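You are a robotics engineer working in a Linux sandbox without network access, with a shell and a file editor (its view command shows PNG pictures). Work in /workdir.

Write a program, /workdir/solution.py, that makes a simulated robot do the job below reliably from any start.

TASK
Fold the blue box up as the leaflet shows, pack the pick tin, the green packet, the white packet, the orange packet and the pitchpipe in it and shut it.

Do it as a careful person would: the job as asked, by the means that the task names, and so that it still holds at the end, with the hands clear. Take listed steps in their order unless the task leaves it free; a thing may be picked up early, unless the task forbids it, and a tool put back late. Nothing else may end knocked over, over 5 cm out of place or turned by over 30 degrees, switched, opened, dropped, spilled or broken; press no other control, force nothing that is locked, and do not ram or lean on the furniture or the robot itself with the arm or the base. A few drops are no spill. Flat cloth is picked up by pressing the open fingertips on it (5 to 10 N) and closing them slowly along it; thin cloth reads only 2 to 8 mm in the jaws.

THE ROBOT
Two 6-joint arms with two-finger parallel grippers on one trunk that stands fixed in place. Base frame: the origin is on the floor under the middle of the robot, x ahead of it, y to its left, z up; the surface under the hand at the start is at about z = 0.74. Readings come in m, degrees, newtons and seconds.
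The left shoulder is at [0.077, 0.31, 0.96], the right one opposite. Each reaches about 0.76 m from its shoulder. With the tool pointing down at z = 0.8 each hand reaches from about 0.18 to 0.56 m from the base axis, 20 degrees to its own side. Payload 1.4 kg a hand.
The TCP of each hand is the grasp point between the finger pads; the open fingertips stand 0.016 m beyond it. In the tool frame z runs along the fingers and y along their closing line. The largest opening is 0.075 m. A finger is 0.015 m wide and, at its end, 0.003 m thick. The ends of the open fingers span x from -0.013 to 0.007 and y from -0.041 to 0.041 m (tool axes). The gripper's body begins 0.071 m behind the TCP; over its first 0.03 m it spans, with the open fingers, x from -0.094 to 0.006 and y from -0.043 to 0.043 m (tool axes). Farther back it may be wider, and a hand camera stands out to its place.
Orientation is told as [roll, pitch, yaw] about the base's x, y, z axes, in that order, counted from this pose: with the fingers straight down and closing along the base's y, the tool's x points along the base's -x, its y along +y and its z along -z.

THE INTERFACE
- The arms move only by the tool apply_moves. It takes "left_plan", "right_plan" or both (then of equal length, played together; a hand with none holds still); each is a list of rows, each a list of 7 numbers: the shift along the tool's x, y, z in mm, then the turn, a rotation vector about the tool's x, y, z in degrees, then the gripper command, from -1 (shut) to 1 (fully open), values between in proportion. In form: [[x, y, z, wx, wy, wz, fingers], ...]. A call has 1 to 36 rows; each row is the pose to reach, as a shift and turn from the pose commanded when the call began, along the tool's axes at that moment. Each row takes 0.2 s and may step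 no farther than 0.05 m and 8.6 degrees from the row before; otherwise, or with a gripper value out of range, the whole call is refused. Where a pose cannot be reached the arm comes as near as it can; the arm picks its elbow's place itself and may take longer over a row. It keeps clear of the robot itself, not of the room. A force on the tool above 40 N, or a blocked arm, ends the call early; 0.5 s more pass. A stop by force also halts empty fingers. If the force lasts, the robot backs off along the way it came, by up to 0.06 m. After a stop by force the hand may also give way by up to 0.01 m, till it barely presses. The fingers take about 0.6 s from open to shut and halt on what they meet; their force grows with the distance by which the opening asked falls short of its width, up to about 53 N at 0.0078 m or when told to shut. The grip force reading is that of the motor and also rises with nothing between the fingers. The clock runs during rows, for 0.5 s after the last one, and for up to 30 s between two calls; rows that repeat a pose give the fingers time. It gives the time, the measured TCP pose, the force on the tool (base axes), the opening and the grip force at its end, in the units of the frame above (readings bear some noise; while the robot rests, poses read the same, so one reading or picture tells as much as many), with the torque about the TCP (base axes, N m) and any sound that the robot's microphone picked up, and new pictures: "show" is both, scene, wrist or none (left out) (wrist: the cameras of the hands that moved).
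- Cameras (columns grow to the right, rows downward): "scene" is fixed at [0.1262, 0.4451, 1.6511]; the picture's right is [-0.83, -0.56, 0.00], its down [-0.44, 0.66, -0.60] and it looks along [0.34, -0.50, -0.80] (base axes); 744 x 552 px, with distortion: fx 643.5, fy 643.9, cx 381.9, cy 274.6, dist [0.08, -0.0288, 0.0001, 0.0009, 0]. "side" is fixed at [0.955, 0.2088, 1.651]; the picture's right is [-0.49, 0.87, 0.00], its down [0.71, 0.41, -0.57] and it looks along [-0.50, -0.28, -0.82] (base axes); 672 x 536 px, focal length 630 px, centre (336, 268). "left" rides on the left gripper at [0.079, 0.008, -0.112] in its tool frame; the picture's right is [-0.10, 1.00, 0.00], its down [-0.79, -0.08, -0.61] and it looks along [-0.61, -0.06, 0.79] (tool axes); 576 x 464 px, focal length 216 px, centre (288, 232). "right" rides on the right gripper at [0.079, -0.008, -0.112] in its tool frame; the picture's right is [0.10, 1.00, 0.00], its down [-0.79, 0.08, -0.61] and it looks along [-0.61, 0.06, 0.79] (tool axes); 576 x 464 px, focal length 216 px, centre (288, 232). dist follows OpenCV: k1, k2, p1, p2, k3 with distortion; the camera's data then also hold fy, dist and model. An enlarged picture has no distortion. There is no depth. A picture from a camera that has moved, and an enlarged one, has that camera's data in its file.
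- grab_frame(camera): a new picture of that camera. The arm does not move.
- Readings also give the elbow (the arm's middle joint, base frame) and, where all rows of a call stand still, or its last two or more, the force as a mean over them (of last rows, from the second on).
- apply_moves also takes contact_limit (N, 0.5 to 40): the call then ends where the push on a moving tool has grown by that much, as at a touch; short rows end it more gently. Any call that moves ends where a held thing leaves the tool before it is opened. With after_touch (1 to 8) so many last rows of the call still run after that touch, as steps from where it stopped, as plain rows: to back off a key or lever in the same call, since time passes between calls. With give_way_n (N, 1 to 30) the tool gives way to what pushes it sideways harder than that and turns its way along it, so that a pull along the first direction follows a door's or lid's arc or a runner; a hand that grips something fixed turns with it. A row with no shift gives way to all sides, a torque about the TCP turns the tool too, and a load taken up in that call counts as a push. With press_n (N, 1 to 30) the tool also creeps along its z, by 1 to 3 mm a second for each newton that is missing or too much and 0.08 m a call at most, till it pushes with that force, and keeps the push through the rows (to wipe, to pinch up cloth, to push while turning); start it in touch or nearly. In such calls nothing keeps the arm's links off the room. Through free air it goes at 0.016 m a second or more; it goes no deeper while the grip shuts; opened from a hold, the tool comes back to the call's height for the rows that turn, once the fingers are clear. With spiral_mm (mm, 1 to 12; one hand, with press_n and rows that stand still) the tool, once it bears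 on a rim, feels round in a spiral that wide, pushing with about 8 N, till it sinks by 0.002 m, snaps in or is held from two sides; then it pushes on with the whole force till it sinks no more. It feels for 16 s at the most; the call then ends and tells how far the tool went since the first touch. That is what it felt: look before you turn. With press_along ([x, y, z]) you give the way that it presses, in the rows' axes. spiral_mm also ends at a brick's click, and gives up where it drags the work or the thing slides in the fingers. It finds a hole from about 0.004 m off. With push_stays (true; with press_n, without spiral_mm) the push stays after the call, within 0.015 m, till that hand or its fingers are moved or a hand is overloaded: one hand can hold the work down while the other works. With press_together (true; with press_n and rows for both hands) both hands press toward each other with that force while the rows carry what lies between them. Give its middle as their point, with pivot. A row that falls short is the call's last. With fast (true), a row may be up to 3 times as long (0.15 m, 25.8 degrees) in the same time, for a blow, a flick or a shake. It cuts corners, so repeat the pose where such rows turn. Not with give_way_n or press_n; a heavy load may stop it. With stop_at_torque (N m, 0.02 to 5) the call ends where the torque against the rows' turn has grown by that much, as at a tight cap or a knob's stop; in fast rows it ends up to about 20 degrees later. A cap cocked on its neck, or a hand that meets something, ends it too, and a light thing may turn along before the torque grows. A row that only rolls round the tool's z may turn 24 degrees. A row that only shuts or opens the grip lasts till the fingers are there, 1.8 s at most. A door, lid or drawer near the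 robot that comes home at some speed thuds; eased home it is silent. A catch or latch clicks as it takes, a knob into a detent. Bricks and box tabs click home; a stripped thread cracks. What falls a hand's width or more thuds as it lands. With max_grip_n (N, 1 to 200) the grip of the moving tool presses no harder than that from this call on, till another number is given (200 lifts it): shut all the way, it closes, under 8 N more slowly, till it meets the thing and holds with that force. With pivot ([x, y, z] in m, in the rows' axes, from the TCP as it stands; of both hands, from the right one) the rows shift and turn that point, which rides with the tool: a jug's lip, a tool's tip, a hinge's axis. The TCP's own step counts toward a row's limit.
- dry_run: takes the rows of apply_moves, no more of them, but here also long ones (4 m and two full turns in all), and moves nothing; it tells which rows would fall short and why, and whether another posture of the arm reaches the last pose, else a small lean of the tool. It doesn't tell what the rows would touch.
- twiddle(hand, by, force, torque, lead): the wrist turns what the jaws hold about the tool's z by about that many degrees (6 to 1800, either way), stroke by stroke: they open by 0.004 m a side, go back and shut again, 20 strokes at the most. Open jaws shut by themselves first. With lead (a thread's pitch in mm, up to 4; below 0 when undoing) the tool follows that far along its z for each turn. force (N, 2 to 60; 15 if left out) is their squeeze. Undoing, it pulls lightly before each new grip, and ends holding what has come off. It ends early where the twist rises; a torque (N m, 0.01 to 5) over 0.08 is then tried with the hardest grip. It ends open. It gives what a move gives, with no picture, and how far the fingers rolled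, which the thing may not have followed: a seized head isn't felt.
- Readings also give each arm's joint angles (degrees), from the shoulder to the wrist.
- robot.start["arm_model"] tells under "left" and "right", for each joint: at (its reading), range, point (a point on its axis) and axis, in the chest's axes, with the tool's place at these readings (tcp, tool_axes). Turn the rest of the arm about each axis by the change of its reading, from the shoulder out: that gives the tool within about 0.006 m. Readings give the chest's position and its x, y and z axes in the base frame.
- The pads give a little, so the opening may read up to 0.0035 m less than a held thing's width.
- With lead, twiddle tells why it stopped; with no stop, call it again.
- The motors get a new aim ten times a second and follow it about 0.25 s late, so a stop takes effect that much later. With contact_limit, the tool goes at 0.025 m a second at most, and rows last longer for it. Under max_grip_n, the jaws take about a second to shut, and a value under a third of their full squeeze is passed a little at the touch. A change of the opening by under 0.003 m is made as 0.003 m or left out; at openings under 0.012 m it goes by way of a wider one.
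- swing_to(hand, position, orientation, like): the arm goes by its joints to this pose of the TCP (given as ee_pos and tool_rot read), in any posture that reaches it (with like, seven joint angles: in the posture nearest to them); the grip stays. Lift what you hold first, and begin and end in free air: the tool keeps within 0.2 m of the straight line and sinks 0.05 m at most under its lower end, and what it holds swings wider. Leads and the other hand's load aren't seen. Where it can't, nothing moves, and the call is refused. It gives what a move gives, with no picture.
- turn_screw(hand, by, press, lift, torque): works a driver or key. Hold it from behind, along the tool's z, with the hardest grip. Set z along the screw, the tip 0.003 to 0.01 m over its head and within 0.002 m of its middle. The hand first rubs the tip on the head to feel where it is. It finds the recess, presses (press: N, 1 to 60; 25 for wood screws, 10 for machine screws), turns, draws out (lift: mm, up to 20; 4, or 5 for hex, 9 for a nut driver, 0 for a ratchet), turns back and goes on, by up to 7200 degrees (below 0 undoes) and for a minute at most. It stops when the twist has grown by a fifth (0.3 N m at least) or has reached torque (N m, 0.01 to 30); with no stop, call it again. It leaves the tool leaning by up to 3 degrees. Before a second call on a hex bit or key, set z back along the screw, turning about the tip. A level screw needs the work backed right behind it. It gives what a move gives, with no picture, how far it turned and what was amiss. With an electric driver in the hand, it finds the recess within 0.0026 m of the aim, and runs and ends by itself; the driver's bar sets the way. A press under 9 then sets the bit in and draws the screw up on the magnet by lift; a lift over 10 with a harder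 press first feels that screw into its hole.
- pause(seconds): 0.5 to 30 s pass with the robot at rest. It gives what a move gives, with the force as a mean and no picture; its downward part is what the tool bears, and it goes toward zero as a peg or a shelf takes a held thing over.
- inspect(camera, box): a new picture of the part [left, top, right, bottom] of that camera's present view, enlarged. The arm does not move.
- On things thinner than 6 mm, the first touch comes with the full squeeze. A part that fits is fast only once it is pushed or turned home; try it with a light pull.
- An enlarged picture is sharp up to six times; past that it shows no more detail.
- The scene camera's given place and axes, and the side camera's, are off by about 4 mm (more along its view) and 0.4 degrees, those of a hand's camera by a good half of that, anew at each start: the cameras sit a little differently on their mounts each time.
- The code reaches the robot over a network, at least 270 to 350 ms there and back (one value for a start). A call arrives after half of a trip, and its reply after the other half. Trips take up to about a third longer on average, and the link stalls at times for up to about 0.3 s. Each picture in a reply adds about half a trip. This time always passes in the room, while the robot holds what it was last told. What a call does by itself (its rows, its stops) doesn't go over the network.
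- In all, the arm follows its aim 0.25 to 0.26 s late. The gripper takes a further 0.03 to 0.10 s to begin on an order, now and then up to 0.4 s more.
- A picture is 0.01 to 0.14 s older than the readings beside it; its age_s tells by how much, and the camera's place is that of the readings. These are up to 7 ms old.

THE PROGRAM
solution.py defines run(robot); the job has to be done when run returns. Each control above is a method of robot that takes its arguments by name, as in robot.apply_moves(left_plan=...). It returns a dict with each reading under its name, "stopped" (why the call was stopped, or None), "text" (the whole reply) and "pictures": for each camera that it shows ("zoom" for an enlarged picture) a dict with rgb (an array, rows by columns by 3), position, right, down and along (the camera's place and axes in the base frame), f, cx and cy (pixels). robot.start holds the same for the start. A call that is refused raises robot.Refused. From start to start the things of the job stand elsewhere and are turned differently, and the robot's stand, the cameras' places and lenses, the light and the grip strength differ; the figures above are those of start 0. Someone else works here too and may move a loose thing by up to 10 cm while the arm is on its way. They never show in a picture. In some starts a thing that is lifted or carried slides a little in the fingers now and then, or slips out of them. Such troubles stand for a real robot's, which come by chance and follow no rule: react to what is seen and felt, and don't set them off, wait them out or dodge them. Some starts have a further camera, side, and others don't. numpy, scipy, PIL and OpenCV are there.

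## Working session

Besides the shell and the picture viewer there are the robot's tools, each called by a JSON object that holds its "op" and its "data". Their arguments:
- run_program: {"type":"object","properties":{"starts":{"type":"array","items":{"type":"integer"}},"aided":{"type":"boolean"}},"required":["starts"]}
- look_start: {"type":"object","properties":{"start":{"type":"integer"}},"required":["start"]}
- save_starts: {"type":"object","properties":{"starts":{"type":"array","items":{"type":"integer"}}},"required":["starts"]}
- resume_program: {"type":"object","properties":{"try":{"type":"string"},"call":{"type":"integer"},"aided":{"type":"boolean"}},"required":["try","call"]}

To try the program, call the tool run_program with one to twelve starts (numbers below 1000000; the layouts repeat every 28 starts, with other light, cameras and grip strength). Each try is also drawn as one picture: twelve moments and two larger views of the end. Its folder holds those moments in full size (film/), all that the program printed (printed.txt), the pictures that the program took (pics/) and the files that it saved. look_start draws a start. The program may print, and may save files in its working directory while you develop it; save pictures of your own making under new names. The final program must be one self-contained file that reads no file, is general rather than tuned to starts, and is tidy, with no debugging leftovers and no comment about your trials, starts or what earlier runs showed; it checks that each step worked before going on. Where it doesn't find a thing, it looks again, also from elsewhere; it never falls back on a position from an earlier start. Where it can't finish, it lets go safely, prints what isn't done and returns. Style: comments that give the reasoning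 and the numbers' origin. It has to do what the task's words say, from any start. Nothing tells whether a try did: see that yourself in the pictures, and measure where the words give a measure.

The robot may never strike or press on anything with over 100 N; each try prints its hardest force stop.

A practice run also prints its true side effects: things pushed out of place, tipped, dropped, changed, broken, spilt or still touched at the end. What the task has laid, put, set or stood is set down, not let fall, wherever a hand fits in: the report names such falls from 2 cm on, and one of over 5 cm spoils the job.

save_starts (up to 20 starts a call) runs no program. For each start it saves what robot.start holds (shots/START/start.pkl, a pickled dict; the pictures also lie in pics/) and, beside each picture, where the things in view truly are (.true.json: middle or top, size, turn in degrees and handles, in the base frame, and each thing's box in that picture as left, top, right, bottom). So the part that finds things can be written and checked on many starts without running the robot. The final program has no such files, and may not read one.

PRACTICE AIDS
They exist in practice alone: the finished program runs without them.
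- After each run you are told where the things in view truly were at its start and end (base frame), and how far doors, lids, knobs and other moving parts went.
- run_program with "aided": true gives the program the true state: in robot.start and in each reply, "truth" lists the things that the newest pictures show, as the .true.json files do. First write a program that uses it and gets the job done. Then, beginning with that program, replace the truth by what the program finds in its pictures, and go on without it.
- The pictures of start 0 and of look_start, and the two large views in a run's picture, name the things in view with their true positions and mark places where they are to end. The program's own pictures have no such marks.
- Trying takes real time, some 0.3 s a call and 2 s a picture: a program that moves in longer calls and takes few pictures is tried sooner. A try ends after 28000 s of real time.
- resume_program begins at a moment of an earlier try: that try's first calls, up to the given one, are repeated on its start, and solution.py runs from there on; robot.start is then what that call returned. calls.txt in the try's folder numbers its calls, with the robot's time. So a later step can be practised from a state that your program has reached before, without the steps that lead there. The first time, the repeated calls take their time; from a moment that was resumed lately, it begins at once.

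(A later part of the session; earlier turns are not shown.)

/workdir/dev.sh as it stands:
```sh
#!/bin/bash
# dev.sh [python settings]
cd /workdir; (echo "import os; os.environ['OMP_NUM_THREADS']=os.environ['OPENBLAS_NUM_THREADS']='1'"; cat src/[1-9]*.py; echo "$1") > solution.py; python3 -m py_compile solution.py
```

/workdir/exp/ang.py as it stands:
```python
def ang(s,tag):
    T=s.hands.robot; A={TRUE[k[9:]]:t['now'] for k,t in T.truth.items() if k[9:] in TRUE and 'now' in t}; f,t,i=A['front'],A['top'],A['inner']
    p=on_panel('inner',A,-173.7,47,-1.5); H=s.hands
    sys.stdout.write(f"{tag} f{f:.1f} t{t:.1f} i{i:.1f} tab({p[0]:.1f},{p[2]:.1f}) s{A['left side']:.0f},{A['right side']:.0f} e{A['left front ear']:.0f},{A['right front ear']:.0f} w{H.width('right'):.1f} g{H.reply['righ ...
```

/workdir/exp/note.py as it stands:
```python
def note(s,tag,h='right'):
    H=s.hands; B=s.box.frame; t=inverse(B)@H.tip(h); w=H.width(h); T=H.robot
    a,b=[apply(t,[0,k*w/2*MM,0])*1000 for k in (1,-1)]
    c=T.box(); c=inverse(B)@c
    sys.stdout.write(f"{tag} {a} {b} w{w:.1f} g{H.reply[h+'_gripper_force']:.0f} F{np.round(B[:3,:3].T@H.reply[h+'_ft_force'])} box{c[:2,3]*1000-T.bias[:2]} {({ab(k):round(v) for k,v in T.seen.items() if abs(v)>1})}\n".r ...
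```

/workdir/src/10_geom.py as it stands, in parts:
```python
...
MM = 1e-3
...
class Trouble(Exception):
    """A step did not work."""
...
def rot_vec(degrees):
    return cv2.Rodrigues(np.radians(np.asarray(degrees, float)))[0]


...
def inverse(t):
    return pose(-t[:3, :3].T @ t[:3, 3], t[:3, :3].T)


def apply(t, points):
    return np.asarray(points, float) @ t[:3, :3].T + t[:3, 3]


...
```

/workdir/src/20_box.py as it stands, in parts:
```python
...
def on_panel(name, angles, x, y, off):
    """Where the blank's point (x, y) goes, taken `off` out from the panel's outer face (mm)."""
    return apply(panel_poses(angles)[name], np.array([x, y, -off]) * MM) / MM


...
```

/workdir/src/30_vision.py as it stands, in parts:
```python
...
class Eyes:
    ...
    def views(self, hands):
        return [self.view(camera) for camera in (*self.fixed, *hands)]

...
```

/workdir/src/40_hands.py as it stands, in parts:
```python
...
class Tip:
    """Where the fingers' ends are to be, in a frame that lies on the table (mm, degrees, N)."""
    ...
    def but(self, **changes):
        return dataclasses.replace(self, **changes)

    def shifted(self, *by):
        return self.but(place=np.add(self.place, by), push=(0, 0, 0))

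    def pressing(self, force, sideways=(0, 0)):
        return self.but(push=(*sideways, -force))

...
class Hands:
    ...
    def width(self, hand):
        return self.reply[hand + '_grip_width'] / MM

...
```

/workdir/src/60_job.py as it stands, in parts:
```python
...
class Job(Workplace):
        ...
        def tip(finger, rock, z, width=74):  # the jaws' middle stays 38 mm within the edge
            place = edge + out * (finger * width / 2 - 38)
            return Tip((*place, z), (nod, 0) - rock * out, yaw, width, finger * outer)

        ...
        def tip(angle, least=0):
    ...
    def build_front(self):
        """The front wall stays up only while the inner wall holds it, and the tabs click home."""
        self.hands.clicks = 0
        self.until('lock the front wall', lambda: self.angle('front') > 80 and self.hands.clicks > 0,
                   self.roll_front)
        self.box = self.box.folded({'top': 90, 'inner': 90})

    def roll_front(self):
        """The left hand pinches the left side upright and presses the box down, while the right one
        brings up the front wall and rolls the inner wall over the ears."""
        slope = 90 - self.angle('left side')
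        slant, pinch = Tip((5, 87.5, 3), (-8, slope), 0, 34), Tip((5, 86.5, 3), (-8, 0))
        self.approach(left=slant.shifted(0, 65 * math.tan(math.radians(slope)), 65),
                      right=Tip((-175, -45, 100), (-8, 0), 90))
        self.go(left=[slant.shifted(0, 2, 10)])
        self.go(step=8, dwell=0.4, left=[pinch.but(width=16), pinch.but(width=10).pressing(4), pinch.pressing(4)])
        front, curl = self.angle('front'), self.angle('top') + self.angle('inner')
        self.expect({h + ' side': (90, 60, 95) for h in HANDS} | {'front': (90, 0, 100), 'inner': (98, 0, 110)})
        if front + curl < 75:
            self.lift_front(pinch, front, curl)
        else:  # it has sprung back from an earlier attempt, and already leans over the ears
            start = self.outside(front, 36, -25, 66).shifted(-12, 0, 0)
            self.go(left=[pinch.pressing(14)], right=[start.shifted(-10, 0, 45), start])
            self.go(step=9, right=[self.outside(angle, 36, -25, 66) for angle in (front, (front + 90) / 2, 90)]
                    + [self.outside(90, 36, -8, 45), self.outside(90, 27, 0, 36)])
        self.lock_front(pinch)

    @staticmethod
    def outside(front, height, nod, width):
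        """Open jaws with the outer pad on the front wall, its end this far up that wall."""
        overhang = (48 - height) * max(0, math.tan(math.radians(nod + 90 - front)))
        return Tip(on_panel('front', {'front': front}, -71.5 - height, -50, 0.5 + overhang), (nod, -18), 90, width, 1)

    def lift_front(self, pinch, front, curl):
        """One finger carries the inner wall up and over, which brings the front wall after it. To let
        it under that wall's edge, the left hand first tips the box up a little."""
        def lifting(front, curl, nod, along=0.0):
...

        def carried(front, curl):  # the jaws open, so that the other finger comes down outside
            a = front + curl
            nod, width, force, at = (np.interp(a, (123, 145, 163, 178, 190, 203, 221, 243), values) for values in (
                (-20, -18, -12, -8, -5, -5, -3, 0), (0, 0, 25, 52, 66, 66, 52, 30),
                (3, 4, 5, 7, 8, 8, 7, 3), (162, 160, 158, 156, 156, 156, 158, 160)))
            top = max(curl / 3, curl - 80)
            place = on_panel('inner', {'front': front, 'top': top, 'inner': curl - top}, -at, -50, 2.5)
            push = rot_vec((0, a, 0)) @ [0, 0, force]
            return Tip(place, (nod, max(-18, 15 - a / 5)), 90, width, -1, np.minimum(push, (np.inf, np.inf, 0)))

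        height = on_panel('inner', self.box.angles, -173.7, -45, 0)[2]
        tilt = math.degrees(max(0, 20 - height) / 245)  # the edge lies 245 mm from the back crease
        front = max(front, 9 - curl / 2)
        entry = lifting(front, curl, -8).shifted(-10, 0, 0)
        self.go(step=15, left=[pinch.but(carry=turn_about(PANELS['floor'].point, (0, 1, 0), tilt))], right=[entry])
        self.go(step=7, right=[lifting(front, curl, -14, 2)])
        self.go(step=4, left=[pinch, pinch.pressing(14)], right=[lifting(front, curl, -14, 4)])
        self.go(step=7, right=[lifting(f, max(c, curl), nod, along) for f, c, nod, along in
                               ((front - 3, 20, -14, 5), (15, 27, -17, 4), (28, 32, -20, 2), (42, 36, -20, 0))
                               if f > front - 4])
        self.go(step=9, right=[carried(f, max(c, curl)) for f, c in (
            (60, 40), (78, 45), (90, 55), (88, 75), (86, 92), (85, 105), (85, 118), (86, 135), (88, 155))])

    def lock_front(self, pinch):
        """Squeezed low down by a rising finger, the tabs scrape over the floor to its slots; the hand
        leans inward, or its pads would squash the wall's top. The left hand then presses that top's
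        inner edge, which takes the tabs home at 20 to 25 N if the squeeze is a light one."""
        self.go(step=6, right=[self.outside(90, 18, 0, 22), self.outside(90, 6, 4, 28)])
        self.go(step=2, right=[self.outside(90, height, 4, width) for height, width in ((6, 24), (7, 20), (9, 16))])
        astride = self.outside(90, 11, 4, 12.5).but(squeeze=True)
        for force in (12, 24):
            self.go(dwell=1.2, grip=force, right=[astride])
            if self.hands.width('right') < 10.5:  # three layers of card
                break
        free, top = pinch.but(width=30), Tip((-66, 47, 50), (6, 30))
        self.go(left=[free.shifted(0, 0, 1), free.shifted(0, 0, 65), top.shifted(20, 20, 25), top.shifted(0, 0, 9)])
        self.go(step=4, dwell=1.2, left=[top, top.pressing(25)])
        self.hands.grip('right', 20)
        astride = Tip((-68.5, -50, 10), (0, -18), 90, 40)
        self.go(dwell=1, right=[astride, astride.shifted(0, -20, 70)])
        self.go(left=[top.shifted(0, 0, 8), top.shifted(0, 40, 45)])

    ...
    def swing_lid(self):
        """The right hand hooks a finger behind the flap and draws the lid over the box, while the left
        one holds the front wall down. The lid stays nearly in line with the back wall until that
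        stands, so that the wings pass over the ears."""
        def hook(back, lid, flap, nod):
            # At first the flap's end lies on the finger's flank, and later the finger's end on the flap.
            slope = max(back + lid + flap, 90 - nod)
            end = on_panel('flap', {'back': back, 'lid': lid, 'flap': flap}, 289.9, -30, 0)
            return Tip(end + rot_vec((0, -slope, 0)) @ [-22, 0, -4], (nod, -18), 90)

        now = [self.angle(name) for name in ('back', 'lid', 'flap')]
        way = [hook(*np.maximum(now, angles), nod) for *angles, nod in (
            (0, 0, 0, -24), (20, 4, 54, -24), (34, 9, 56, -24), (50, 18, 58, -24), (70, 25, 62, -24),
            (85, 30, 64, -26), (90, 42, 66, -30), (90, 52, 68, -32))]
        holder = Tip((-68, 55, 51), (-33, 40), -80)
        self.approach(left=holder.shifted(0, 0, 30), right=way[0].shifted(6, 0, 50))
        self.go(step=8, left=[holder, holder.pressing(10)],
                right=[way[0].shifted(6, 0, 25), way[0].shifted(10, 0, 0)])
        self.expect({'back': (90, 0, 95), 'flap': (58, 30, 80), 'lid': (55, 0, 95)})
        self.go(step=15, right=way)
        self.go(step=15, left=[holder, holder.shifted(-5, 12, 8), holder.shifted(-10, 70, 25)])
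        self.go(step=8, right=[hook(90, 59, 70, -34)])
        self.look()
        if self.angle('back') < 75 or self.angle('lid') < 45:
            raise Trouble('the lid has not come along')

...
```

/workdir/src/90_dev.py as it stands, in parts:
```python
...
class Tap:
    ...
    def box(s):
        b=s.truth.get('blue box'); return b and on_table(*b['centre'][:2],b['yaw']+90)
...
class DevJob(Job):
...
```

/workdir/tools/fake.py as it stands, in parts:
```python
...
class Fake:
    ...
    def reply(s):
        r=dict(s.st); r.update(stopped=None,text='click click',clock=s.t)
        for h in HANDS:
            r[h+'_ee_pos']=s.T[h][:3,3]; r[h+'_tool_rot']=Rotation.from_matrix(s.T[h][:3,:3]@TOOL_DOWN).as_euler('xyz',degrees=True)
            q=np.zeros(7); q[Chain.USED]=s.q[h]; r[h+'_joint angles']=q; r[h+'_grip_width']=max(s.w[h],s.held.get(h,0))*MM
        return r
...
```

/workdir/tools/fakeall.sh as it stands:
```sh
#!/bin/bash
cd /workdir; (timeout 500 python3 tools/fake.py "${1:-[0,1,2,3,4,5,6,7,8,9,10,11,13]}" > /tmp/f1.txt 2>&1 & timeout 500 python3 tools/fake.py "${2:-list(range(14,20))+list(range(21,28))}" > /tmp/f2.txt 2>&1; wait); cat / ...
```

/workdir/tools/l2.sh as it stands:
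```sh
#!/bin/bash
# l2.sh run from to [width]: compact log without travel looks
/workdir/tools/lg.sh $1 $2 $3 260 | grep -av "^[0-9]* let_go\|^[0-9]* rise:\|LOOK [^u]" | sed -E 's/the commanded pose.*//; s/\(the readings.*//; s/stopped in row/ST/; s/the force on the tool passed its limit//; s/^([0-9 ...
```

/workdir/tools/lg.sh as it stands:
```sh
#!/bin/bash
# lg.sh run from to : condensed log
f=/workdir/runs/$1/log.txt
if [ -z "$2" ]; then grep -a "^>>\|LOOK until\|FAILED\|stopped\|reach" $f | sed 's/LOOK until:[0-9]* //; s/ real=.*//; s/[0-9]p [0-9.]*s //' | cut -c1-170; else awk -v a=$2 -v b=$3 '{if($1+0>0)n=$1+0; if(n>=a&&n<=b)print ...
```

{"op": "resume_program", "data": {"try": "085_start5", "call": 161, "aided": true}}

```text
start 5: the program ran to its end; ended at 346 s after 45 calls; force stops 0; side effects: spares box is still touched; spares box inner is still touched; spares box left side is still touched; picture: runs/087_start5/film.png
truly, at the start (base frame, m): blue box middle [0.445, -0.033, 0.741], turned -89.0 degrees; pick tin middle [0.483, 0.184, 0.748], turned -4.0 degrees; blue box inside top [0.447, -0.033, 0.743], turned -89.0 degrees; green packet middle [0.613, 0.202, 0.749], turned -117.0 degrees; white packet middle [0.4, 0.199, 0.748], turned -169.0 degrees; orange packet middle [0.45, -0.349, 0.75], turned -139.0 degrees; pitchpipe middle [0.604, -0.327, 0.748], turned 1.0 degrees; hand brush middle [0.405, 0.385, 0.889], turned -88.0 degrees; blue box right front ear middle [0.35, -0.145, 0.741], turned to -0.0 degrees (shut 90.0, open 0.0); sponge middle [0.402, 0.675, 0.866]; blue box inner wall middle [0.296, -0.037, 0.741], turned to 0.0 degrees (shut 90.0, open 0.0); blue box wall top middle [0.323, -0.036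, 0.741], turned to -0.0 degrees (shut 90.0, open 0.0); blue box front wall middle [0.35, -0.035, 0.741], turned to -0.0 degrees (shut 90.0, open 0.0); blue box right side middle [0.448, -0.143, 0.741], turned to 0.0 degrees (shut 90.0, open 0.0); sanding block middle [0.485, 0.675, 0.865], turned -84.0 degrees; maple blank middle [0.574, 0.57, 0.862], turned -90.0 degrees
truly, at the end (base frame, m): blue box middle [0.437, -0.077, 0.741], turned -86.0 degrees; pick tin middle [0.483, 0.184, 0.748], turned -4.0 degrees; blue box inside top [0.438, -0.077, 0.743], turned -86.0 degrees; green packet middle [0.613, 0.202, 0.749], turned -117.0 degrees; white packet middle [0.4, 0.199, 0.748], turned -169.0 degrees; orange packet middle [0.45, -0.349, 0.75], turned -139.0 degrees; pitchpipe middle [0.604, -0.327, 0.748], turned 1.0 degrees; blue box left side middle [0.431, 0.01, 0.765], turned to 89.0 degrees (shut 90.0, open 0.0); blue box right front ear middle [0.372, -0.139, 0.766], turned to 88.9 degrees (shut 90.0, open 0.0); blue box wall top middle [0.362, -0.082, 0.789], turned to 89.1 degrees (shut 90.0, open 0.0); blue box inner wall middle [0.388, -0.08, 0.789], turned to 9.7 degrees (shut 90.0, open 0.0); blue box front wall middle [0.362, -0.082, 0.765], turned to 82.0 degrees (shut 90.0, open 0.0); blue box left back ear middle [0.5, -0.012, 0.765], turned to 90.1 degrees (shut 90.0, open 0.0); blue box left front ear middle [0.365, -0.024, 0.766], turned to 91.3 degrees (shut 90.0, open 0.0); blue box right side middle [0.443, -0.164, 0.765], turned to 88.4 degrees (shut 90.0, open 0.0); blue box back wall middle [0.532, -0.07, 0.741], turned to 0.1 degrees (shut 90.0, open 0.0)
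truly, parts that move: blue box right front ear turns from 90 (shut) to 0 (open) degrees: -0 at the start, -0 to 96.5 on the way, 88.9 at the end; blue box inner wall turns from 90 (shut) to 0 (open) degrees: 0 at the start, 0 to 12.3 on the way, 9.7 at the end; blue box wall top turns from 90 (shut) to 0 (open) degrees: -0 at the start, -0 to 89.1 on the way, 89.1 at the end; blue box front wall turns from 90 (shut) to 0 (open) degrees: -0 at the start, -0 to 90.8 on the way, 82 at the end; blue box right side turns from 90 (shut) to 0 (open) degrees: 0 at the start, 0 to 88.4 on the way, 88.4 at the end; blue box left side turns from 90 (shut) to 0 (open) degrees: 85.2 at the start, 85.2 to 89.5 on the way, 89 at the end; blue box left front ear turns from 90 (shut) to 0 (open) degrees: 91.3 at the start, 91.2 to 97.5 on the way, 91.3 at the end; blue box left back ear turns from 90 (shut) to 0 (open) degrees: 90.2 at the start, 90.1 to 90.2 on the way, 90.1 at the end
0 f44.4 t9.7 i8.5 tab(-131.4,82.9) s89,85 e91,91 w0.0 g43 
0/1 [-95.  86.] [-96.  86.] b3 F[ 1. -1.] f66.4 t7.8 i6.7 tab(-99.8,98.9) s89,85 e91,91 w0.0 g42 
1/0.5 [-79.  86.] [-82.  86.] b3 F[0. 0.] f76.1 t7.1 i6.2 tab(-84.1,102.3) s89,85 e91,91 w0.0 g43 
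1/1 [-64.  87.] [-68.  87.] b3 F[-6. -1.] f86.8 t6.5 i5.6 tab(-66.3,103.0) s89,85 e91,91 w0.0 g43 
2/0.5 [-54.  83.] [-60.  81.] b3 F[-2.  0.] f90.6 t10.5 i8.3 tab(-53.6,100.8) s89,85 e91,91 w0.0 g42 
2/1 [-43.  78.] [-51.  76.] b3 F[-7.  4.] f90.8 t24.1 i12.0 tab(-39.0,93.4) s89,85 e95,93 w0.0 g43 
3/0.5 [-42.  73.] [-47.  72.] b4 F[-6.  4.] f90.8 t35.4 i12.3 tab(-30.6,86.1) s89,84 e96,94 w12.8 g0 
3/1 [-40.  68.] [-42.  68.] b4 F[0. 5.] f90.8 t48.3 i12.2 tab(-23.3,76.2) s89,84 e97,95 w24.6 g0 
4/0.5 [-41.  64.] [-38.  65.] b4 F[-0.  6.] f90.8 t56.8 i11.7 tab(-19.9,69.3) s89,85 e98,96 w38.6 g1 
4/1 [-41.  60.] [-36.  60.] b4 F[3. 4.] f90.2 t67.0 i11.3 tab(-17.7,60.8) s89,86 e91,96 w51.8 g1 
5/0.5 [-41.  56.] [-37.  56.] b4 F[-2.  5.] f86.9 t76.2 i10.7 tab(-19.5,55.7) s89,86 e91,94 w58.8 g1 
5/1 [-41.  53.] [-41.  51.] b4 F[1. 5.] f82.0 t89.0 i9.7 tab(-23.0,48.6) s89,88 e91,89 w66.0 g0 
done
```

```bash
cd /workdir; python3 - <<'E'
import sys; sys.path.insert(0,'tools'); from sub import sub
sub('60_job.py',[
(("        if front + curl < 75:","    @staticmethod\n    def outside"),'''        if front < 30 or curl < 50:
            self.lift_front(pinch, front, curl)
        else:  # it has sprung back from an earlier attempt; the inner finger passes high over the strip
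            start = self.outside(front, 36, -36, 72).shifted(-12, 0, 0)
            self.go(left=[pinch.pressing(14)], right=[start.shifted(-10, 0, 45), start])
            self.go(step=9, right=[self.outside(angle, 36, -36, 72) for angle in (front, (front + 90) / 2, 90)]
                    + [self.outside(88, *way) for way in ((36, -32, 58), (36, -8, 47), (27, 0, 36))])
        self.lock_front(pinch)

'''),
(("        def carried(front, curl):","        height = on_panel('inner', self.box.angles"),'''        def carried(front, top, inner, nod, width, force):
            a = front + top + inner
            place = on_panel('inner', {'front': front, 'top': top, 'inner': inner}, -160, -50, 2.5)
            push = rot_vec((0, a, 0)) @ [0, 0, force]
            return Tip(place, (nod, max(-18, 15 - a / 5)), 90, width, -1, np.minimum(push, (np.inf, np.inf, 0)))

'''),
(("        self.go(step=9, right=[carried(f, max(c, curl))","    def lock_front"),'''        # The three creases give one after the other. The jaws open early, since they lag, and then
        # the finger would slide toward the creases; the other finger comes down outside the wall.
        self.go(step=9, right=[carried(*way) for way in (
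            (62, 10, 9, -20, 30, 2), (84, 8, 7, -20, 66, 3), (90, 20, 11, -18, 66, 6), (90, 42, 12, -14, 66, 6),
            (88, 62, 11, -9, 66, 6), (86, 80, 11, -5, 66, 7), (85, 94, 14, -5, 66, 8), (86, 97, 35, -3, 54, 7),
            (88, 97, 58, 0, 30, 3))])

'''),
("""                break
        free, top = pinch.but(width=30)""","""                break
        if self.hands.width('right') > 15:
            raise Trouble('the inner wall has not come down')
        free, top = pinch.but(width=30)"""),
])
E
cat > exp/x8.py <<'E'
def exp(s):
    go=s.go
    def g(**k):
        r=k.get('right')
        if r and len(r)==9 and k.get('step')==9:
            for j,part in enumerate((r[:6],r[6:7],r[7:8],r[8:])):
                    go(step=9,right=part); t=part[-1]; s.eyes.views(['right']); H=s.hands; p=apply(inverse(s.box.frame)@H.tip('right'),[0,-H.width('right')/2*MM,0])*1000; c=(inverse(s.box.frame)@H.robot.box())[0,3]*1000-H.robot.bias[0]
                    ang(s,f"{j} {np.round(t.place[::2])} {np.round(p[::2])} b{c:.0f} F{np.round(H.reply['right_ft_force'][::2])}")
            s.go=go; raise Trouble('test')
        go(**k)
    s.go=g
    s.build_front()
DevJob.exp=exp; DevJob.steps=lambda s:[s.exp]*20; STOP='exp'
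E
./dev.sh "$(cat exp/note.py exp/ang.py exp/x8.py)"; python3 tools/fake.py '[0]'
```

```text
0 0 0 543s 198 calls 38 looks cpu 5 T12 ^57 ^57 ^15 wh:102 ^57 ^57 ^15 pi:241 ^57 | tour*/hands:22 sweep*/hands:20 turn_ear/hands:19 turn_ear/beam:9 lock_front/hands:23 carry/beam:13 carry/bench:7 swing_lid/hands:10 tuck_flap/hands:8 tuck_flap/beam:14
```

{"op": "resume_program", "data": {"try": "085_start5", "call": 161, "aided": true}}

```text
start 5: the program ran to its end; ended at 381 s after 48 calls; force stops 0; side effects: none; picture: runs/088_start5/film.png
truly, at the start (base frame, m): blue box middle [0.445, -0.033, 0.741], turned -89.0 degrees; pick tin middle [0.483, 0.184, 0.748], turned -4.0 degrees; blue box inside top [0.447, -0.033, 0.743], turned -89.0 degrees; green packet middle [0.613, 0.202, 0.749], turned -117.0 degrees; white packet middle [0.4, 0.199, 0.748], turned -169.0 degrees; orange packet middle [0.45, -0.349, 0.75], turned -139.0 degrees; pitchpipe middle [0.604, -0.327, 0.748], turned 1.0 degrees; hand brush middle [0.405, 0.385, 0.889], turned -88.0 degrees; blue box right front ear middle [0.35, -0.145, 0.741], turned to -0.0 degrees (shut 90.0, open 0.0); sponge middle [0.402, 0.675, 0.866]; blue box inner wall middle [0.296, -0.037, 0.741], turned to 0.0 degrees (shut 90.0, open 0.0); blue box wall top middle [0.323, -0.036, 0.741], turned to -0.0 degrees (shut 90.0, open 0.0); blue box front wall middle [0.35, -0.035, 0.741], turned to -0.0 degrees (shut 90.0, open 0.0); blue box right side middle [0.448, -0.143, 0.741], turned to 0.0 degrees (shut 90.0, open 0.0); sanding block middle [0.485, 0.675, 0.865], turned -84.0 degrees; maple blank middle [0.574, 0.57, 0.862], turned -90.0 degrees
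truly, at the end (base frame, m): blue box middle [0.432, -0.079, 0.742], turned -87.0 degrees; pick tin middle [0.483, 0.184, 0.748], turned -4.0 degrees; blue box inside top [0.434, -0.079, 0.743], turned -87.0 degrees; green packet middle [0.613, 0.202, 0.749], turned -117.0 degrees; white packet middle [0.4, 0.199, 0.748], turned -169.0 degrees; orange packet middle [0.45, -0.349, 0.75], turned -139.0 degrees; pitchpipe middle [0.604, -0.327, 0.748], turned 1.0 degrees; blue box wall top middle [0.364, -0.083, 0.789], turned to 90.4 degrees (shut 90.0, open 0.0); blue box left front ear middle [0.361, -0.026, 0.765], turned to 89.6 degrees (shut 90.0, open 0.0); blue box right side middle [0.437, -0.166, 0.765], turned to 89.3 degrees (shut 90.0, open 0.0); blue box front wall middle [0.36, -0.083, 0.765], turned to 89.4 degrees (shut 90.0, open 0.0); blue box inner wall middle [0.367, -0.083, 0.765], turned to 88.7 degrees (shut 90.0, open 0.0); blue box left side middle [0.427, 0.007, 0.765], turned to 89.8 degrees (shut 90.0, open 0.0); blue box right back ear middle [0.503, -0.136, 0.765], turned to 91.0 degrees (shut 90.0, open 0.0); blue box left back ear middle [0.497, -0.015, 0.765], turned to 90.0 degrees (shut 90.0, open 0.0); blue box back wall middle [0.527, -0.074, 0.742], turned to -0.0 degrees (shut 90.0, open 0.0)
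truly, parts that move: blue box right front ear turns from 90 (shut) to 0 (open) degrees: -0 at the start, -0 to 96.6 on the way, 89.6 at the end; blue box inner wall turns from 90 (shut) to 0 (open) degrees: 0 at the start, 0 to 113 on the way, 88.7 at the end; blue box wall top turns from 90 (shut) to 0 (open) degrees: -0 at the start, -0 to 95.9 on the way, 90.4 at the end; blue box front wall turns from 90 (shut) to 0 (open) degrees: -0 at the start, -0 to 90.5 on the way, 89.4 at the end; blue box right side turns from 90 (shut) to 0 (open) degrees: 0 at the start, 0 to 90.7 on the way, 89.3 at the end; blue box left side turns from 90 (shut) to 0 (open) degrees: 85.2 at the start, 85.2 to 89.9 on the way, 89.8 at the end; blue box left front ear turns from 90 (shut) to 0 (open) degrees: 91.3 at the start, 88.6 to 91.3 on the way, 89.6 at the end; blue box left back ear turns from 90 (shut) to 0 (open) degrees: 90.2 at the start, 90 to 90.2 on the way, 90 at the end
0 [-34.  56.] [-31.  57.] b3 F[-2.  5.] f90.5 t72.0 i12.3 tab(-16.5,55.0) s89,86 e91,97 w65.8 g0 
1 [-34.  45.] [-34.  43.] b3 F[-0.  5.] f87.7 t92.9 i13.7 tab(-19.8,36.5) s89,90 e91,93 w66.0 g1 
2 [-38.  30.] [-40.  28.] b2 F[-1.  5.] f87.6 t92.7 i41.0 tab(-30.4,16.6) s89,91 e90,90 w54.0 g1 
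3 [-47.  19.] [-45.  20.] b1 F[-3.  4.] f88.3 t95.3 i50.7 tab(-38.0,8.9) s90,90 e90,90 w30.2 g1 
done
```

```bash
cd /workdir; tools/l2.sh 088_start5 176 210 170 | tail -22; echo; tools/l2.sh 085_start14 445 480 170; tools/l2.sh 085_start16 417 426 170
```

```text
178:1746 l(7,86,2)w2F(2,-1,15) r(-67,-49,27)w54F(-1,0,5) box(2,0,1)0/0 rfe:90 inner:41 lfe:90 
181:1746 l(6,86,2)w2F(2,-1,16) r(-60,-49,20)w30F(-3,1,4) box(1,0,1)0/0 inner:51 top:95 
>> Could not lock the front wall (test); looking again.
189 L 697/672 e(-1,0)0.1 s(1,1)3 front:52(50) top:39(56) inner:40(26) ls:86(85) rs:85(85)
190:1697 l(5,92,69)w34F(-6,5,1) r(-176,-44,100)w0F(-2,-3,0) box(-1,0,2)0/0 
194:1699 l(5,89,15)w34F(-2,0,2) box(-2,-0,2)0/0 
195:1700 l(5,85,3)w2F(-3,2,5) r(-176,-45,100)w0F(-2,-2,0) box(-1,1,1)0/0 ls:89 
196:1707 l(4,86,2)w2F(-3,1,15) r(-80,-51,49)w72F(-1,1,3) box(-1,1,1)0/0 
197:1708 l(6,85,4)w2F(0,1,4) r(-58,-51,30)w36F(0,0,1) box(1,1,1)0/0 inner:92 top:46 front:85 rs:88 ST 14 (right hand): the held thing left the tool; 
198:1708 l(4,86,1)w2F(4,-2,17) r(-57,-51,29)w36F(-1,0,3) box(1,1,1)0/0 inner:86 top:51 
199:1755 l(4,86,1)w2F(2,-1,18) r(-61,-49,7)w28F(-4,-1,2) box(1,1,1)0/0 inner:98 front:89 top:61 
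200:1756 l(4,86,1)w2F(2,0,18) r(-67,-48,9)w16F(3,1,-1) box(1,1,2)0/1 inner:109 top:65 
201:1759 l(4,86,1)w2F(1,0,18) r(-68,-49,11)w10F(0,0,-4) box(1,1,3)0/1 front:90 inner:113 top:67 
202:1765 l(-68,48,58)w0F(2,-1,0) box(1,1,3)0/1 
203:1766 l(-70,50,46)w0F(1,3,26) r(-68,-51,10)w10F(1,0,-6) box(0,-1,3)0/1 inner:100 top:80 heard: click, click
204:1767 l(-70,49,45)w0F(1,2,24) r(-68,-51,10)w20F(1,1,-1) box(0,-1,1)0/0 inner:90 top:89 
205:1769 l(-70,49,45)w0F(0,1,23) r(-70,-70,78)w40F(0,0,-1) box(0,-1,1)0/0 top:90 
206:1770 l(-66,87,92)w0F(3,-2,-2) r(-70,-70,78)w40F(0,0,-2) box(0,-0,2)0/0 inner:89 
209 L 601/563 e(-1,1)-0.3 s(3,0)3 front:89(90) inner:102(89) ls:90(89) rs:89(88)
>> END exp call 209 t=380

445 L 567/439 e(-1,3)1.0 s(-1,-5)1 top:97(90) inner:96(90)
>> END pack call 445 t=719
446:1936 l(-70,53,82)w0F(1,-1,2) r(280,-31,113)w0F(-2,-2,2) box(-1,3,1)1/0 
451:1937 l(-68,53,52)w0F(-2,1,8) r(285,-31,60)w0F(-2,1,2) box(-2,4,1)1/0 
452:1940 box(-2,4,1)1/0 
453:1941 l(-76,124,75)w0F(3,-2,-3) box(-3,4,1)1/0 
454:1942 r(-59,-29,111)w0F(1,0,2) box(-3,4,1)1/0 
>> Could not shut the lid (the lid has not come along); looking again.
465 L 1027/938 e(0,3)0.5 s(-3,-3)2 back:14(14) lid:1(0) flap:55(55)
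466:1936 l(-71,56,81)w0F(-2,3,1) r(281,-29,115)w0F(-8,-2,0) box(0,3,1)0/0 
471:1937 l(-67,55,52)w0F(0,-1,5) r(284,-31,64)w0F(-2,-1,3) box(-1,4,1)0/0 
472:1940 l(-67,55,52)w0F(1,-1,4) box(-1,4,1)0/0 flap:82 lid:48 
473:1941 l(-78,124,77)w0F(1,-3,-1) box(-1,5,1)1/0 flap:80 
474:1942 l(-78,124,78)w0F(1,-3,-2) r(-57,-30,111)w0F(-1,0,3) box(-1,5,1)1/0 flap:77 lid:59 
479:1964 l(101,7,73)w55F(-4,2,1) r(-56,-31,111)w0F(-1,-1,2) box(0,4,1)1/0 flap:71 back:85 lid:62 rbe:90 
480:1965 l(92,-24,34)w55F(-5,4,1) box(0,4,1)1/0 
417:1936 l(-67,56,80)w0F(-1,0,2) r(285,-30,101)w0F(7,4,-1) box(1,1,1)1/0 
422:1937 l(-67,55,53)w0F(1,0,6) r(289,-29,54)w0F(-3,0,2) box(-1,1,1)1/0 
423:1940 l(-67,55,53)w0F(0,-1,6) box(-1,1,1)1/0 flap:75 lid:54 
424:1941 l(-77,124,76)w0F(2,-2,-3) box(-1,1,1)1/0 flap:71 lid:57 
425:1942 l(-77,124,76)w0F(2,-2,-2) r(-59,-29,113)w0F(1,1,2) box(-1,1,1)1/0 flap:67 lid:65 
```

```bash
cd /workdir; python3 - <<'E'
import sys; sys.path.insert(0,'tools'); from sub import sub
sub('60_job.py',[
("""            (0, 0, 0, -24), (20, 4, 54, -24), (34, 9, 56, -24), (50, 18, 58, -24), (70, 25, 62, -24),
            (85, 30, 64, -26), (90, 42, 66, -30), (90, 52, 68, -32))]""","""            (0, 0, 0, -24), (0, 0, 66, -24), (20, 4, 66, -24), (34, 9, 66, -24), (50, 18, 66, -24),
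            (70, 25, 66, -24), (85, 30, 66, -26), (90, 42, 66, -30), (90, 52, 68, -32))]"""),
("            # At first the flap's end lies on the finger's flank, and later the finger's end on the flap.\n","""            # At first the flap's end lies on the finger's flank, and later the finger's end on the flap.
            # The flap is bent by some 12 degrees more, so that its spring makes it cling.
"""),
])
E
./dev.sh "STOP=None"; tools/fakeall.sh '[1,6,13]' '[23,26,27]'
```

```text
Could not lock the front wall (the inner wall has not come down); looking again.
1 -0.05 -0.05 558s 204 5 T8 ^15 wh:85 ^26 pi:141 ^57 ^57 ^57 ^57 ^57 | reach_for_box*/hands:20 bear/hands:12 bear/beam:4 carry/beam:13 drag/hands:22 drag/beam:3 prise*/hands:15 turn_ear/hands:21 fork_flap*/hands:24 swing_lid*/hands:21 swing_lid/hands:10 tuck_flap/hands:8 tuck_flap/beam:14
6 0 0 582s 223 6 T12 ^15 gr:60 ^15 wh:45 ^15 pi:170 ^57 ^57 ^15 wh:280 ^57 ^57 ^57 | carry/beam:13 carry/brush:8 sweep*/hands:21 turn_ear/hands:23 swing_lid*/hands:20 swing_lid/hands:10 tuck_flap/hands:8 tuck_flap/beam:14
13 0 -0.1 564s 205 6 T10 ^15 gr:20 ^57 ^15 gr:57 ^57 ^57 ^57 ^57 | bear/beam:3 carry*/brush:7 carry/hands:12 carry/beam:6 carry/brush:2 drag/beam:8 sweep/brush:-0 turn_ear/hands:19 turn_ear/ease left:-6 rise/hands:23 fork_flap*/brush:6 fork_flap/hands:24 swing_lid/hands:10 tuck_flap/hands:8 tuck_flap/beam:14
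23 0.05 0 564s 213 7 T12 ^26 pi:310 ^57 ^26 gr:172 ^57 ^57 ^26 or:251 ^57 ^57 | tour*/hands:21 reach_for_box*/hands:24 bear/hands:24 drag/hands:22 sweep*/hands:20 turn_ear/hands:23 swing_lid/hands:10 tuck_flap/hands:8
Could not lock the front wall (the inner wall has not come down); looking again.
26 0.05 -0.05 569s 213 7 T12 ^15 gr:57 ^15 pi:89 ^57 ^57 ^15 wh:267 ^57 ^57 ^57 | bear/beam:4 carry*/brush:7 carry/brush:6 drag/beam:9 sweep/brush:2 turn_ear/hands:21 fork_flap*/hands:24 fork_flap/hands:25 swing_lid/hands:10 tuck_flap/hands:8
27 -0.05 -0.1 567s 205 6 T12 ^57 ^15 gr:144 ^57 ^57 wh:80 ^57 ^57 ^57 | bear/beam:4 drag/ease right:-6 drag/beam:5 turn_ear/hands:18 turn_ear/ease left:-6 lock_front/hands:25 fork_flap*/hands:21 fork_flap/hands:24 carry/hands:12 carry/beam:9 swing_lid/hands:10 tuck_flap/hands:8 tuck_flap/beam:14
```

{"op": "run_program", "data": {"starts": [29,34,41,43,45,46,47,51,52,53,54,55], "aided": true}}

```text
start 29: the program ran to its end; ended at 948 s after 526 calls; force stops 0; side effects: none; picture: runs/089_start29/film.png
truly, at the start (base frame, m): blue box middle [0.332, -0.197, 0.741], turned -80.0 degrees; pick tin middle [0.269, 0.066, 0.748], turned 121.0 degrees; blue box inside top [0.334, -0.197, 0.743], turned -80.0 degrees; green packet middle [0.493, 0.144, 0.749], turned -139.0 degrees; white packet middle [0.403, 0.044, 0.748], turned -158.0 degrees; orange packet middle [0.582, -0.375, 0.75], turned -44.0 degrees; pitchpipe middle [0.342, -0.407, 0.748], turned 11.0 degrees; hand brush middle [0.355, 0.335, 0.889], turned -88.0 degrees; blue box right front ear middle [0.255, -0.322, 0.741], turned to -0.0 degrees (shut 90.0, open 0.0); blue box right side middle [0.351, -0.306, 0.741], turned to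 0.0 degrees (shut 90.0, open 0.0); blue box front wall middle [0.238, -0.214, 0.741], turned to -0.0 degrees (shut 90.0, open 0.0); blue box wall top middle [0.212, -0.218, 0.741], turned to -0.0 degrees (shut 90.0, open 0.0); blue box inner wall middle [0.186, -0.223, 0.741], turned to -0.0 degrees (shut 90.0, open 0.0); sponge middle [0.352, 0.625, 0.866]; maple blank middle [0.524, 0.52, 0.862], turned -90.0 degrees; blue box right back ear middle [0.444, -0.289, 0.741], turned to 0.0 degrees (shut 90.0, open 0.0)
truly, at the end (base frame, m): blue box middle [0.308, -0.12, 0.741], turned -101.0 degrees; pick tin middle [0.353, -0.09, 0.751], turned 79.0 degrees; blue box inside top [0.31, -0.121, 0.743], turned -101.0 degrees; green packet middle [0.296, -0.065, 0.752], turned 168.0 degrees; white packet middle [0.287, -0.113, 0.751], turned 169.0 degrees; orange packet middle [0.277, -0.163, 0.753], turned -12.0 degrees; pitchpipe middle [0.336, -0.168, 0.751], turned 1.0 degrees; blue box lid flap middle [0.358, -0.13, 0.918], turned to 38.7 degrees (shut 90.0, open 0.0); blue box wall top middle [0.241, -0.108, 0.788], turned to 90.8 degrees (shut 90.0, open 0.0); blue box lid middle [0.39, -0.136, 0.842], turned to 54.1 degrees (shut 90.0, open 0.0); blue box right lid wing middle [0.358, -0.213, 0.841], turned to 89.1 degrees (shut 90.0, open 0.0); blue box left front ear middle [0.251, -0.051, 0.765], turned to 89.6 degrees (shut 90.0, open 0.0); blue box left lid wing middle [0.388, -0.053, 0.841], turned to 94.3 degrees (shut 90.0, open 0.0); blue box front wall middle [0.237, -0.107, 0.765], turned to 89.4 degrees (shut 90.0, open 0.0); blue box inner wall middle [0.244, -0.108, 0.765], turned to 88.4 degrees (shut 90.0, open 0.0); blue box left side middle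 [0.324, -0.035, 0.765], turned to 89.3 degrees (shut 90.0, open 0.0)
truly, parts that move: blue box right front ear turns from 90 (shut) to 0 (open) degrees: -0 at the start, -27.9 to 157.9 on the way, 89.6 at the end; blue box right side turns from 90 (shut) to 0 (open) degrees: 0 at the start, 0 to 146.8 on the way, 89.3 at the end; blue box front wall turns from 90 (shut) to 0 (open) degrees: -0 at the start, -0 to 90.6 on the way, 89.4 at the end; blue box wall top turns from 90 (shut) to 0 (open) degrees: -0 at the start, -0 to 96 on the way, 90.8 at the end; blue box inner wall turns from 90 (shut) to 0 (open) degrees: -0 at the start, -0 to 110.8 on the way, 88.4 at the end; blue box right back ear turns from 90 (shut) to 0 (open) degrees: 0 at the start, -27.9 to 159.6 on the way, 89 at the end; blue box back wall turns from 90 (shut) to 0 (open) degrees: -0 at the start, -0.1 to 90.6 on the way, 50.6 at the end; blue box left front ear turns from 90 (shut) to 0 (open) degrees: -0 at the start, -27.9 to 159.4 on the way, 89.6 at the end
NOT DONE shut: could not shut the lid

start 34: the program ran to its end; ended at 738 s after 410 calls; force stops 0; side effects: none; picture: runs/089_start34/film.png
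truly, at the start (base frame, m): blue box middle [0.497, -0.097, 0.741], turned -119.0 degrees; pick tin middle [0.524, 0.198, 0.748], turned -167.0 degrees; blue box inside top [0.498, -0.098, 0.743], turned -119.0 degrees; green packet middle [0.321, 0.06, 0.749], turned -135.0 degrees; white packet middle [0.643, 0.062, 0.748], turned -63.0 degrees; orange packet middle [0.361, -0.266, 0.75], turned 174.0 degrees; pitchpipe middle [0.332, -0.346, 0.748], turned -138.0 degrees; hand brush middle [0.405, 0.385, 0.889], turned -88.0 degrees; blue box right front ear middle [0.358, -0.145, 0.741], turned to -0.0 degrees (shut 90.0, open 0.0); blue box inner wall middle [0.367, -0.024, 0.741], turned to 0.0 degrees (shut 90.0, open 0.0); blue box right side middle [0.442, -0.193, 0.741], turned to 0.0 degrees (shut 90.0, open 0.0); blue box left front ear middle [0.466, 0.046, 0.741], turned to -0.0 degrees (shut 90.0, open 0.0); blue box wall top middle [0.39, -0.037, 0.741], turned to -0.0 degrees (shut 90.0, open 0.0); blue box front wall middle [0.414, -0.051, 0.741], turned to -0.0 degrees (shut 90.0, open 0.0); blue box right back ear middle [0.525, -0.24, 0.741], turned to 0.0 degrees (shut 90.0, open 0.0); blue box left side middle [0.551, -0.001, 0.741], turned to 0.0 degrees (shut 90.0, open 0.0)
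truly, at the end (base frame, m): blue box middle [0.354, -0.09, 0.741], turned -93.0 degrees; pick tin middle [0.398, -0.053, 0.751], turned 86.0 degrees; blue box inside top [0.356, -0.09, 0.743], turned -93.0 degrees; green packet middle [0.335, -0.038, 0.752], turned 178.0 degrees; white packet middle [0.333, -0.086, 0.751], turned 176.0 degrees; orange packet middle [0.327, -0.137, 0.753], turned 176.0 degrees; pitchpipe middle [0.383, -0.135, 0.751], turned -141.0 degrees; hand brush middle [0.405, 0.385, 0.889], turned -88.0 degrees; blue box right lid wing middle [0.354, -0.171, 0.771], turned to 91.2 degrees (shut 90.0, open 0.0); blue box right side middle [0.349, -0.176, 0.765], turned to 89.3 degrees (shut 90.0, open 0.0); blue box right front ear middle [0.283, -0.143, 0.765], turned to 89.6 degrees (shut 90.0, open 0.0); blue box wall top middle [0.286, -0.086, 0.788], turned to 91.4 degrees (shut 90.0, open 0.0); blue box lid middle [0.361, -0.09, 0.788], turned to 92.7 degrees (shut 90.0, open 0.0); blue box lid flap middle [0.294, -0.086, 0.769], turned to 86.9 degrees (shut 90.0, open 0.0); blue box front wall middle [0.282, -0.086, 0.765], turned to 89.4 degrees (shut 90.0, open 0.0); blue box inner wall middle [0.289, -0.086, 0.765], turned to 87.7 degrees (shut 90.0, open 0.0)
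truly, parts that move: blue box right front ear turns from 90 (shut) to 0 (open) degrees: -0 at the start, -29.6 to 159.4 on the way, 89.6 at the end; blue box inner wall turns from 90 (shut) to 0 (open) degrees: 0 at the start, 0 to 102.2 on the way, 87.7 at the end; blue box right side turns from 90 (shut) to 0 (open) degrees: 0 at the start, -0.1 to 147.2 on the way, 89.3 at the end; blue box left front ear turns from 90 (shut) to 0 (open) degrees: -0 at the start, -47.9 to 161.2 on the way, 89.6 at the end; blue box wall top turns from 90 (shut) to 0 (open) degrees: -0 at the start, -0 to 96.3 on the way, 91.4 at the end; blue box front wall turns from 90 (shut) to 0 (open) degrees: -0 at the start, -0 to 90.6 on the way, 89.4 at the end; blue box right back ear turns from 90 (shut) to 0 (open) degrees: 0 at the start, -29.5 to 160.5 on the way, 89.4 at the end; blue box left side turns from 90 (shut) to 0 (open) degrees: 0 at the start, -0.1 to 151.9 on the way, 89.3 at the end
done

start 41: the program ran to its end; ended at 565 s after 294 calls; force stops 0; side effects: none; picture: runs/089_start41/film.png
truly, at the start (base frame, m): blue box middle [0.414, -0.221, 0.741], turned -102.0 degrees; pick tin middle [0.296, 0.082, 0.748], turned -151.0 degrees; blue box inside top [0.415, -0.221, 0.743], turned -102.0 degrees; green packet middle [0.434, 0.068, 0.749], turned -38.0 degrees; white packet middle [0.564, 0.088, 0.748], turned -156.0 degrees; orange packet middle [0.305, -0.413, 0.75], turned 160.0 degrees; pitchpipe middle [0.421, -0.441, 0.748], turned 162.0 degrees; hand brush middle [0.405, 0.285, 0.889], turned -88.0 degrees; sponge middle [0.402, 0.575, 0.866]; sanding block middle [0.485, 0.575, 0.865], turned -84.0 degrees; blue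 box right front ear middle [0.296, -0.308, 0.741], turned to -0.0 degrees (shut 90.0, open 0.0); blue box wall top middle [0.294, -0.195, 0.741], turned to -0.0 degrees (shut 90.0, open 0.0); blue box front wall middle [0.321, -0.201, 0.741], turned to -0.0 degrees (shut 90.0, open 0.0); blue box inner wall middle [0.268, -0.19, 0.741], turned to -0.0 degrees (shut 90.0, open 0.0); maple blank middle [0.574, 0.47, 0.862], turned -90.0 degrees; blue box right side middle [0.391, -0.328, 0.741], turned to 0.0 degrees (shut 90.0, open 0.0)
truly, at the end (base frame, m): blue box middle [0.427, -0.15, 0.742], turned -95.0 degrees; pick tin middle [0.296, 0.082, 0.748], turned -151.0 degrees; blue box inside top [0.429, -0.15, 0.743], turned -95.0 degrees; green packet middle [0.436, 0.103, 0.749], turned -36.0 degrees; white packet middle [0.564, 0.088, 0.748], turned -156.0 degrees; orange packet middle [0.305, -0.413, 0.75], turned 160.0 degrees; pitchpipe middle [0.421, -0.441, 0.748], turned 162.0 degrees; blue box right front ear middle [0.353, -0.206, 0.771], turned to 88.8 degrees (shut 90.0, open 0.0); blue box right side middle [0.419, -0.241, 0.765], turned to 77.8 degrees (shut 90.0, open 0.0); blue box left front ear middle [0.363, -0.085, 0.766], turned to 85.6 degrees (shut 90.0, open 0.0); blue box left side middle [0.436, -0.063, 0.765], turned to 88.2 degrees (shut 90.0, open 0.0); blue box front wall middle [0.333, -0.141, 0.742], turned to 0.3 degrees (shut 90.0, open 0.0); blue box right back ear middle [0.489, -0.221, 0.77], turned to 91.1 degrees (shut 90.0, open 0.0); blue box wall top middle [0.306, -0.138, 0.742], turned to 0.2 degrees (shut 90.0, open 0.0); blue box inner wall middle [0.279, -0.135, 0.742], turned to -0.0 degrees (shut 90.0, open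 0.0); blue box left back ear middle [0.5, -0.095, 0.766], turned to 91.4 degrees (shut 90.0, open 0.0)
truly, parts that move: blue box right front ear turns from 90 (shut) to 0 (open) degrees: -0 at the start, -33.2 to 156.7 on the way, 88.8 at the end; blue box wall top turns from 90 (shut) to 0 (open) degrees: -0 at the start, -0 to 0.4 on the way, 0.2 at the end; blue box front wall turns from 90 (shut) to 0 (open) degrees: -0 at the start, -0.2 to 0.4 on the way, 0.3 at the end; blue box inner wall turns from 90 (shut) to 0 (open) degrees: -0 at the start, -0 to -0 on the way, -0 at the end; blue box right side turns from 90 (shut) to 0 (open) degrees: 0 at the start, -0.1 to 148.1 on the way, 77.8 at the end; blue box back wall turns from 90 (shut) to 0 (open) degrees: -0 at the start, -0.1 to 1 on the way, 0.2 at the end; blue box right back ear turns from 90 (shut) to 0 (open) degrees: 0 at the start, -33.2 to 161 on the way, 91.1 at the end; blue box left front ear turns from 90 (shut) to 0 (open) degrees: -0 at the start, -63 to 160.6 on the way, 85.6 at the end
NOT DONE build_front: could not lock the front wall

start 43: the program ran to its end; ended at 852 s after 498 calls; force stops 1, the hardest at 40 N; side effects: none; picture: runs/089_start43/film.png
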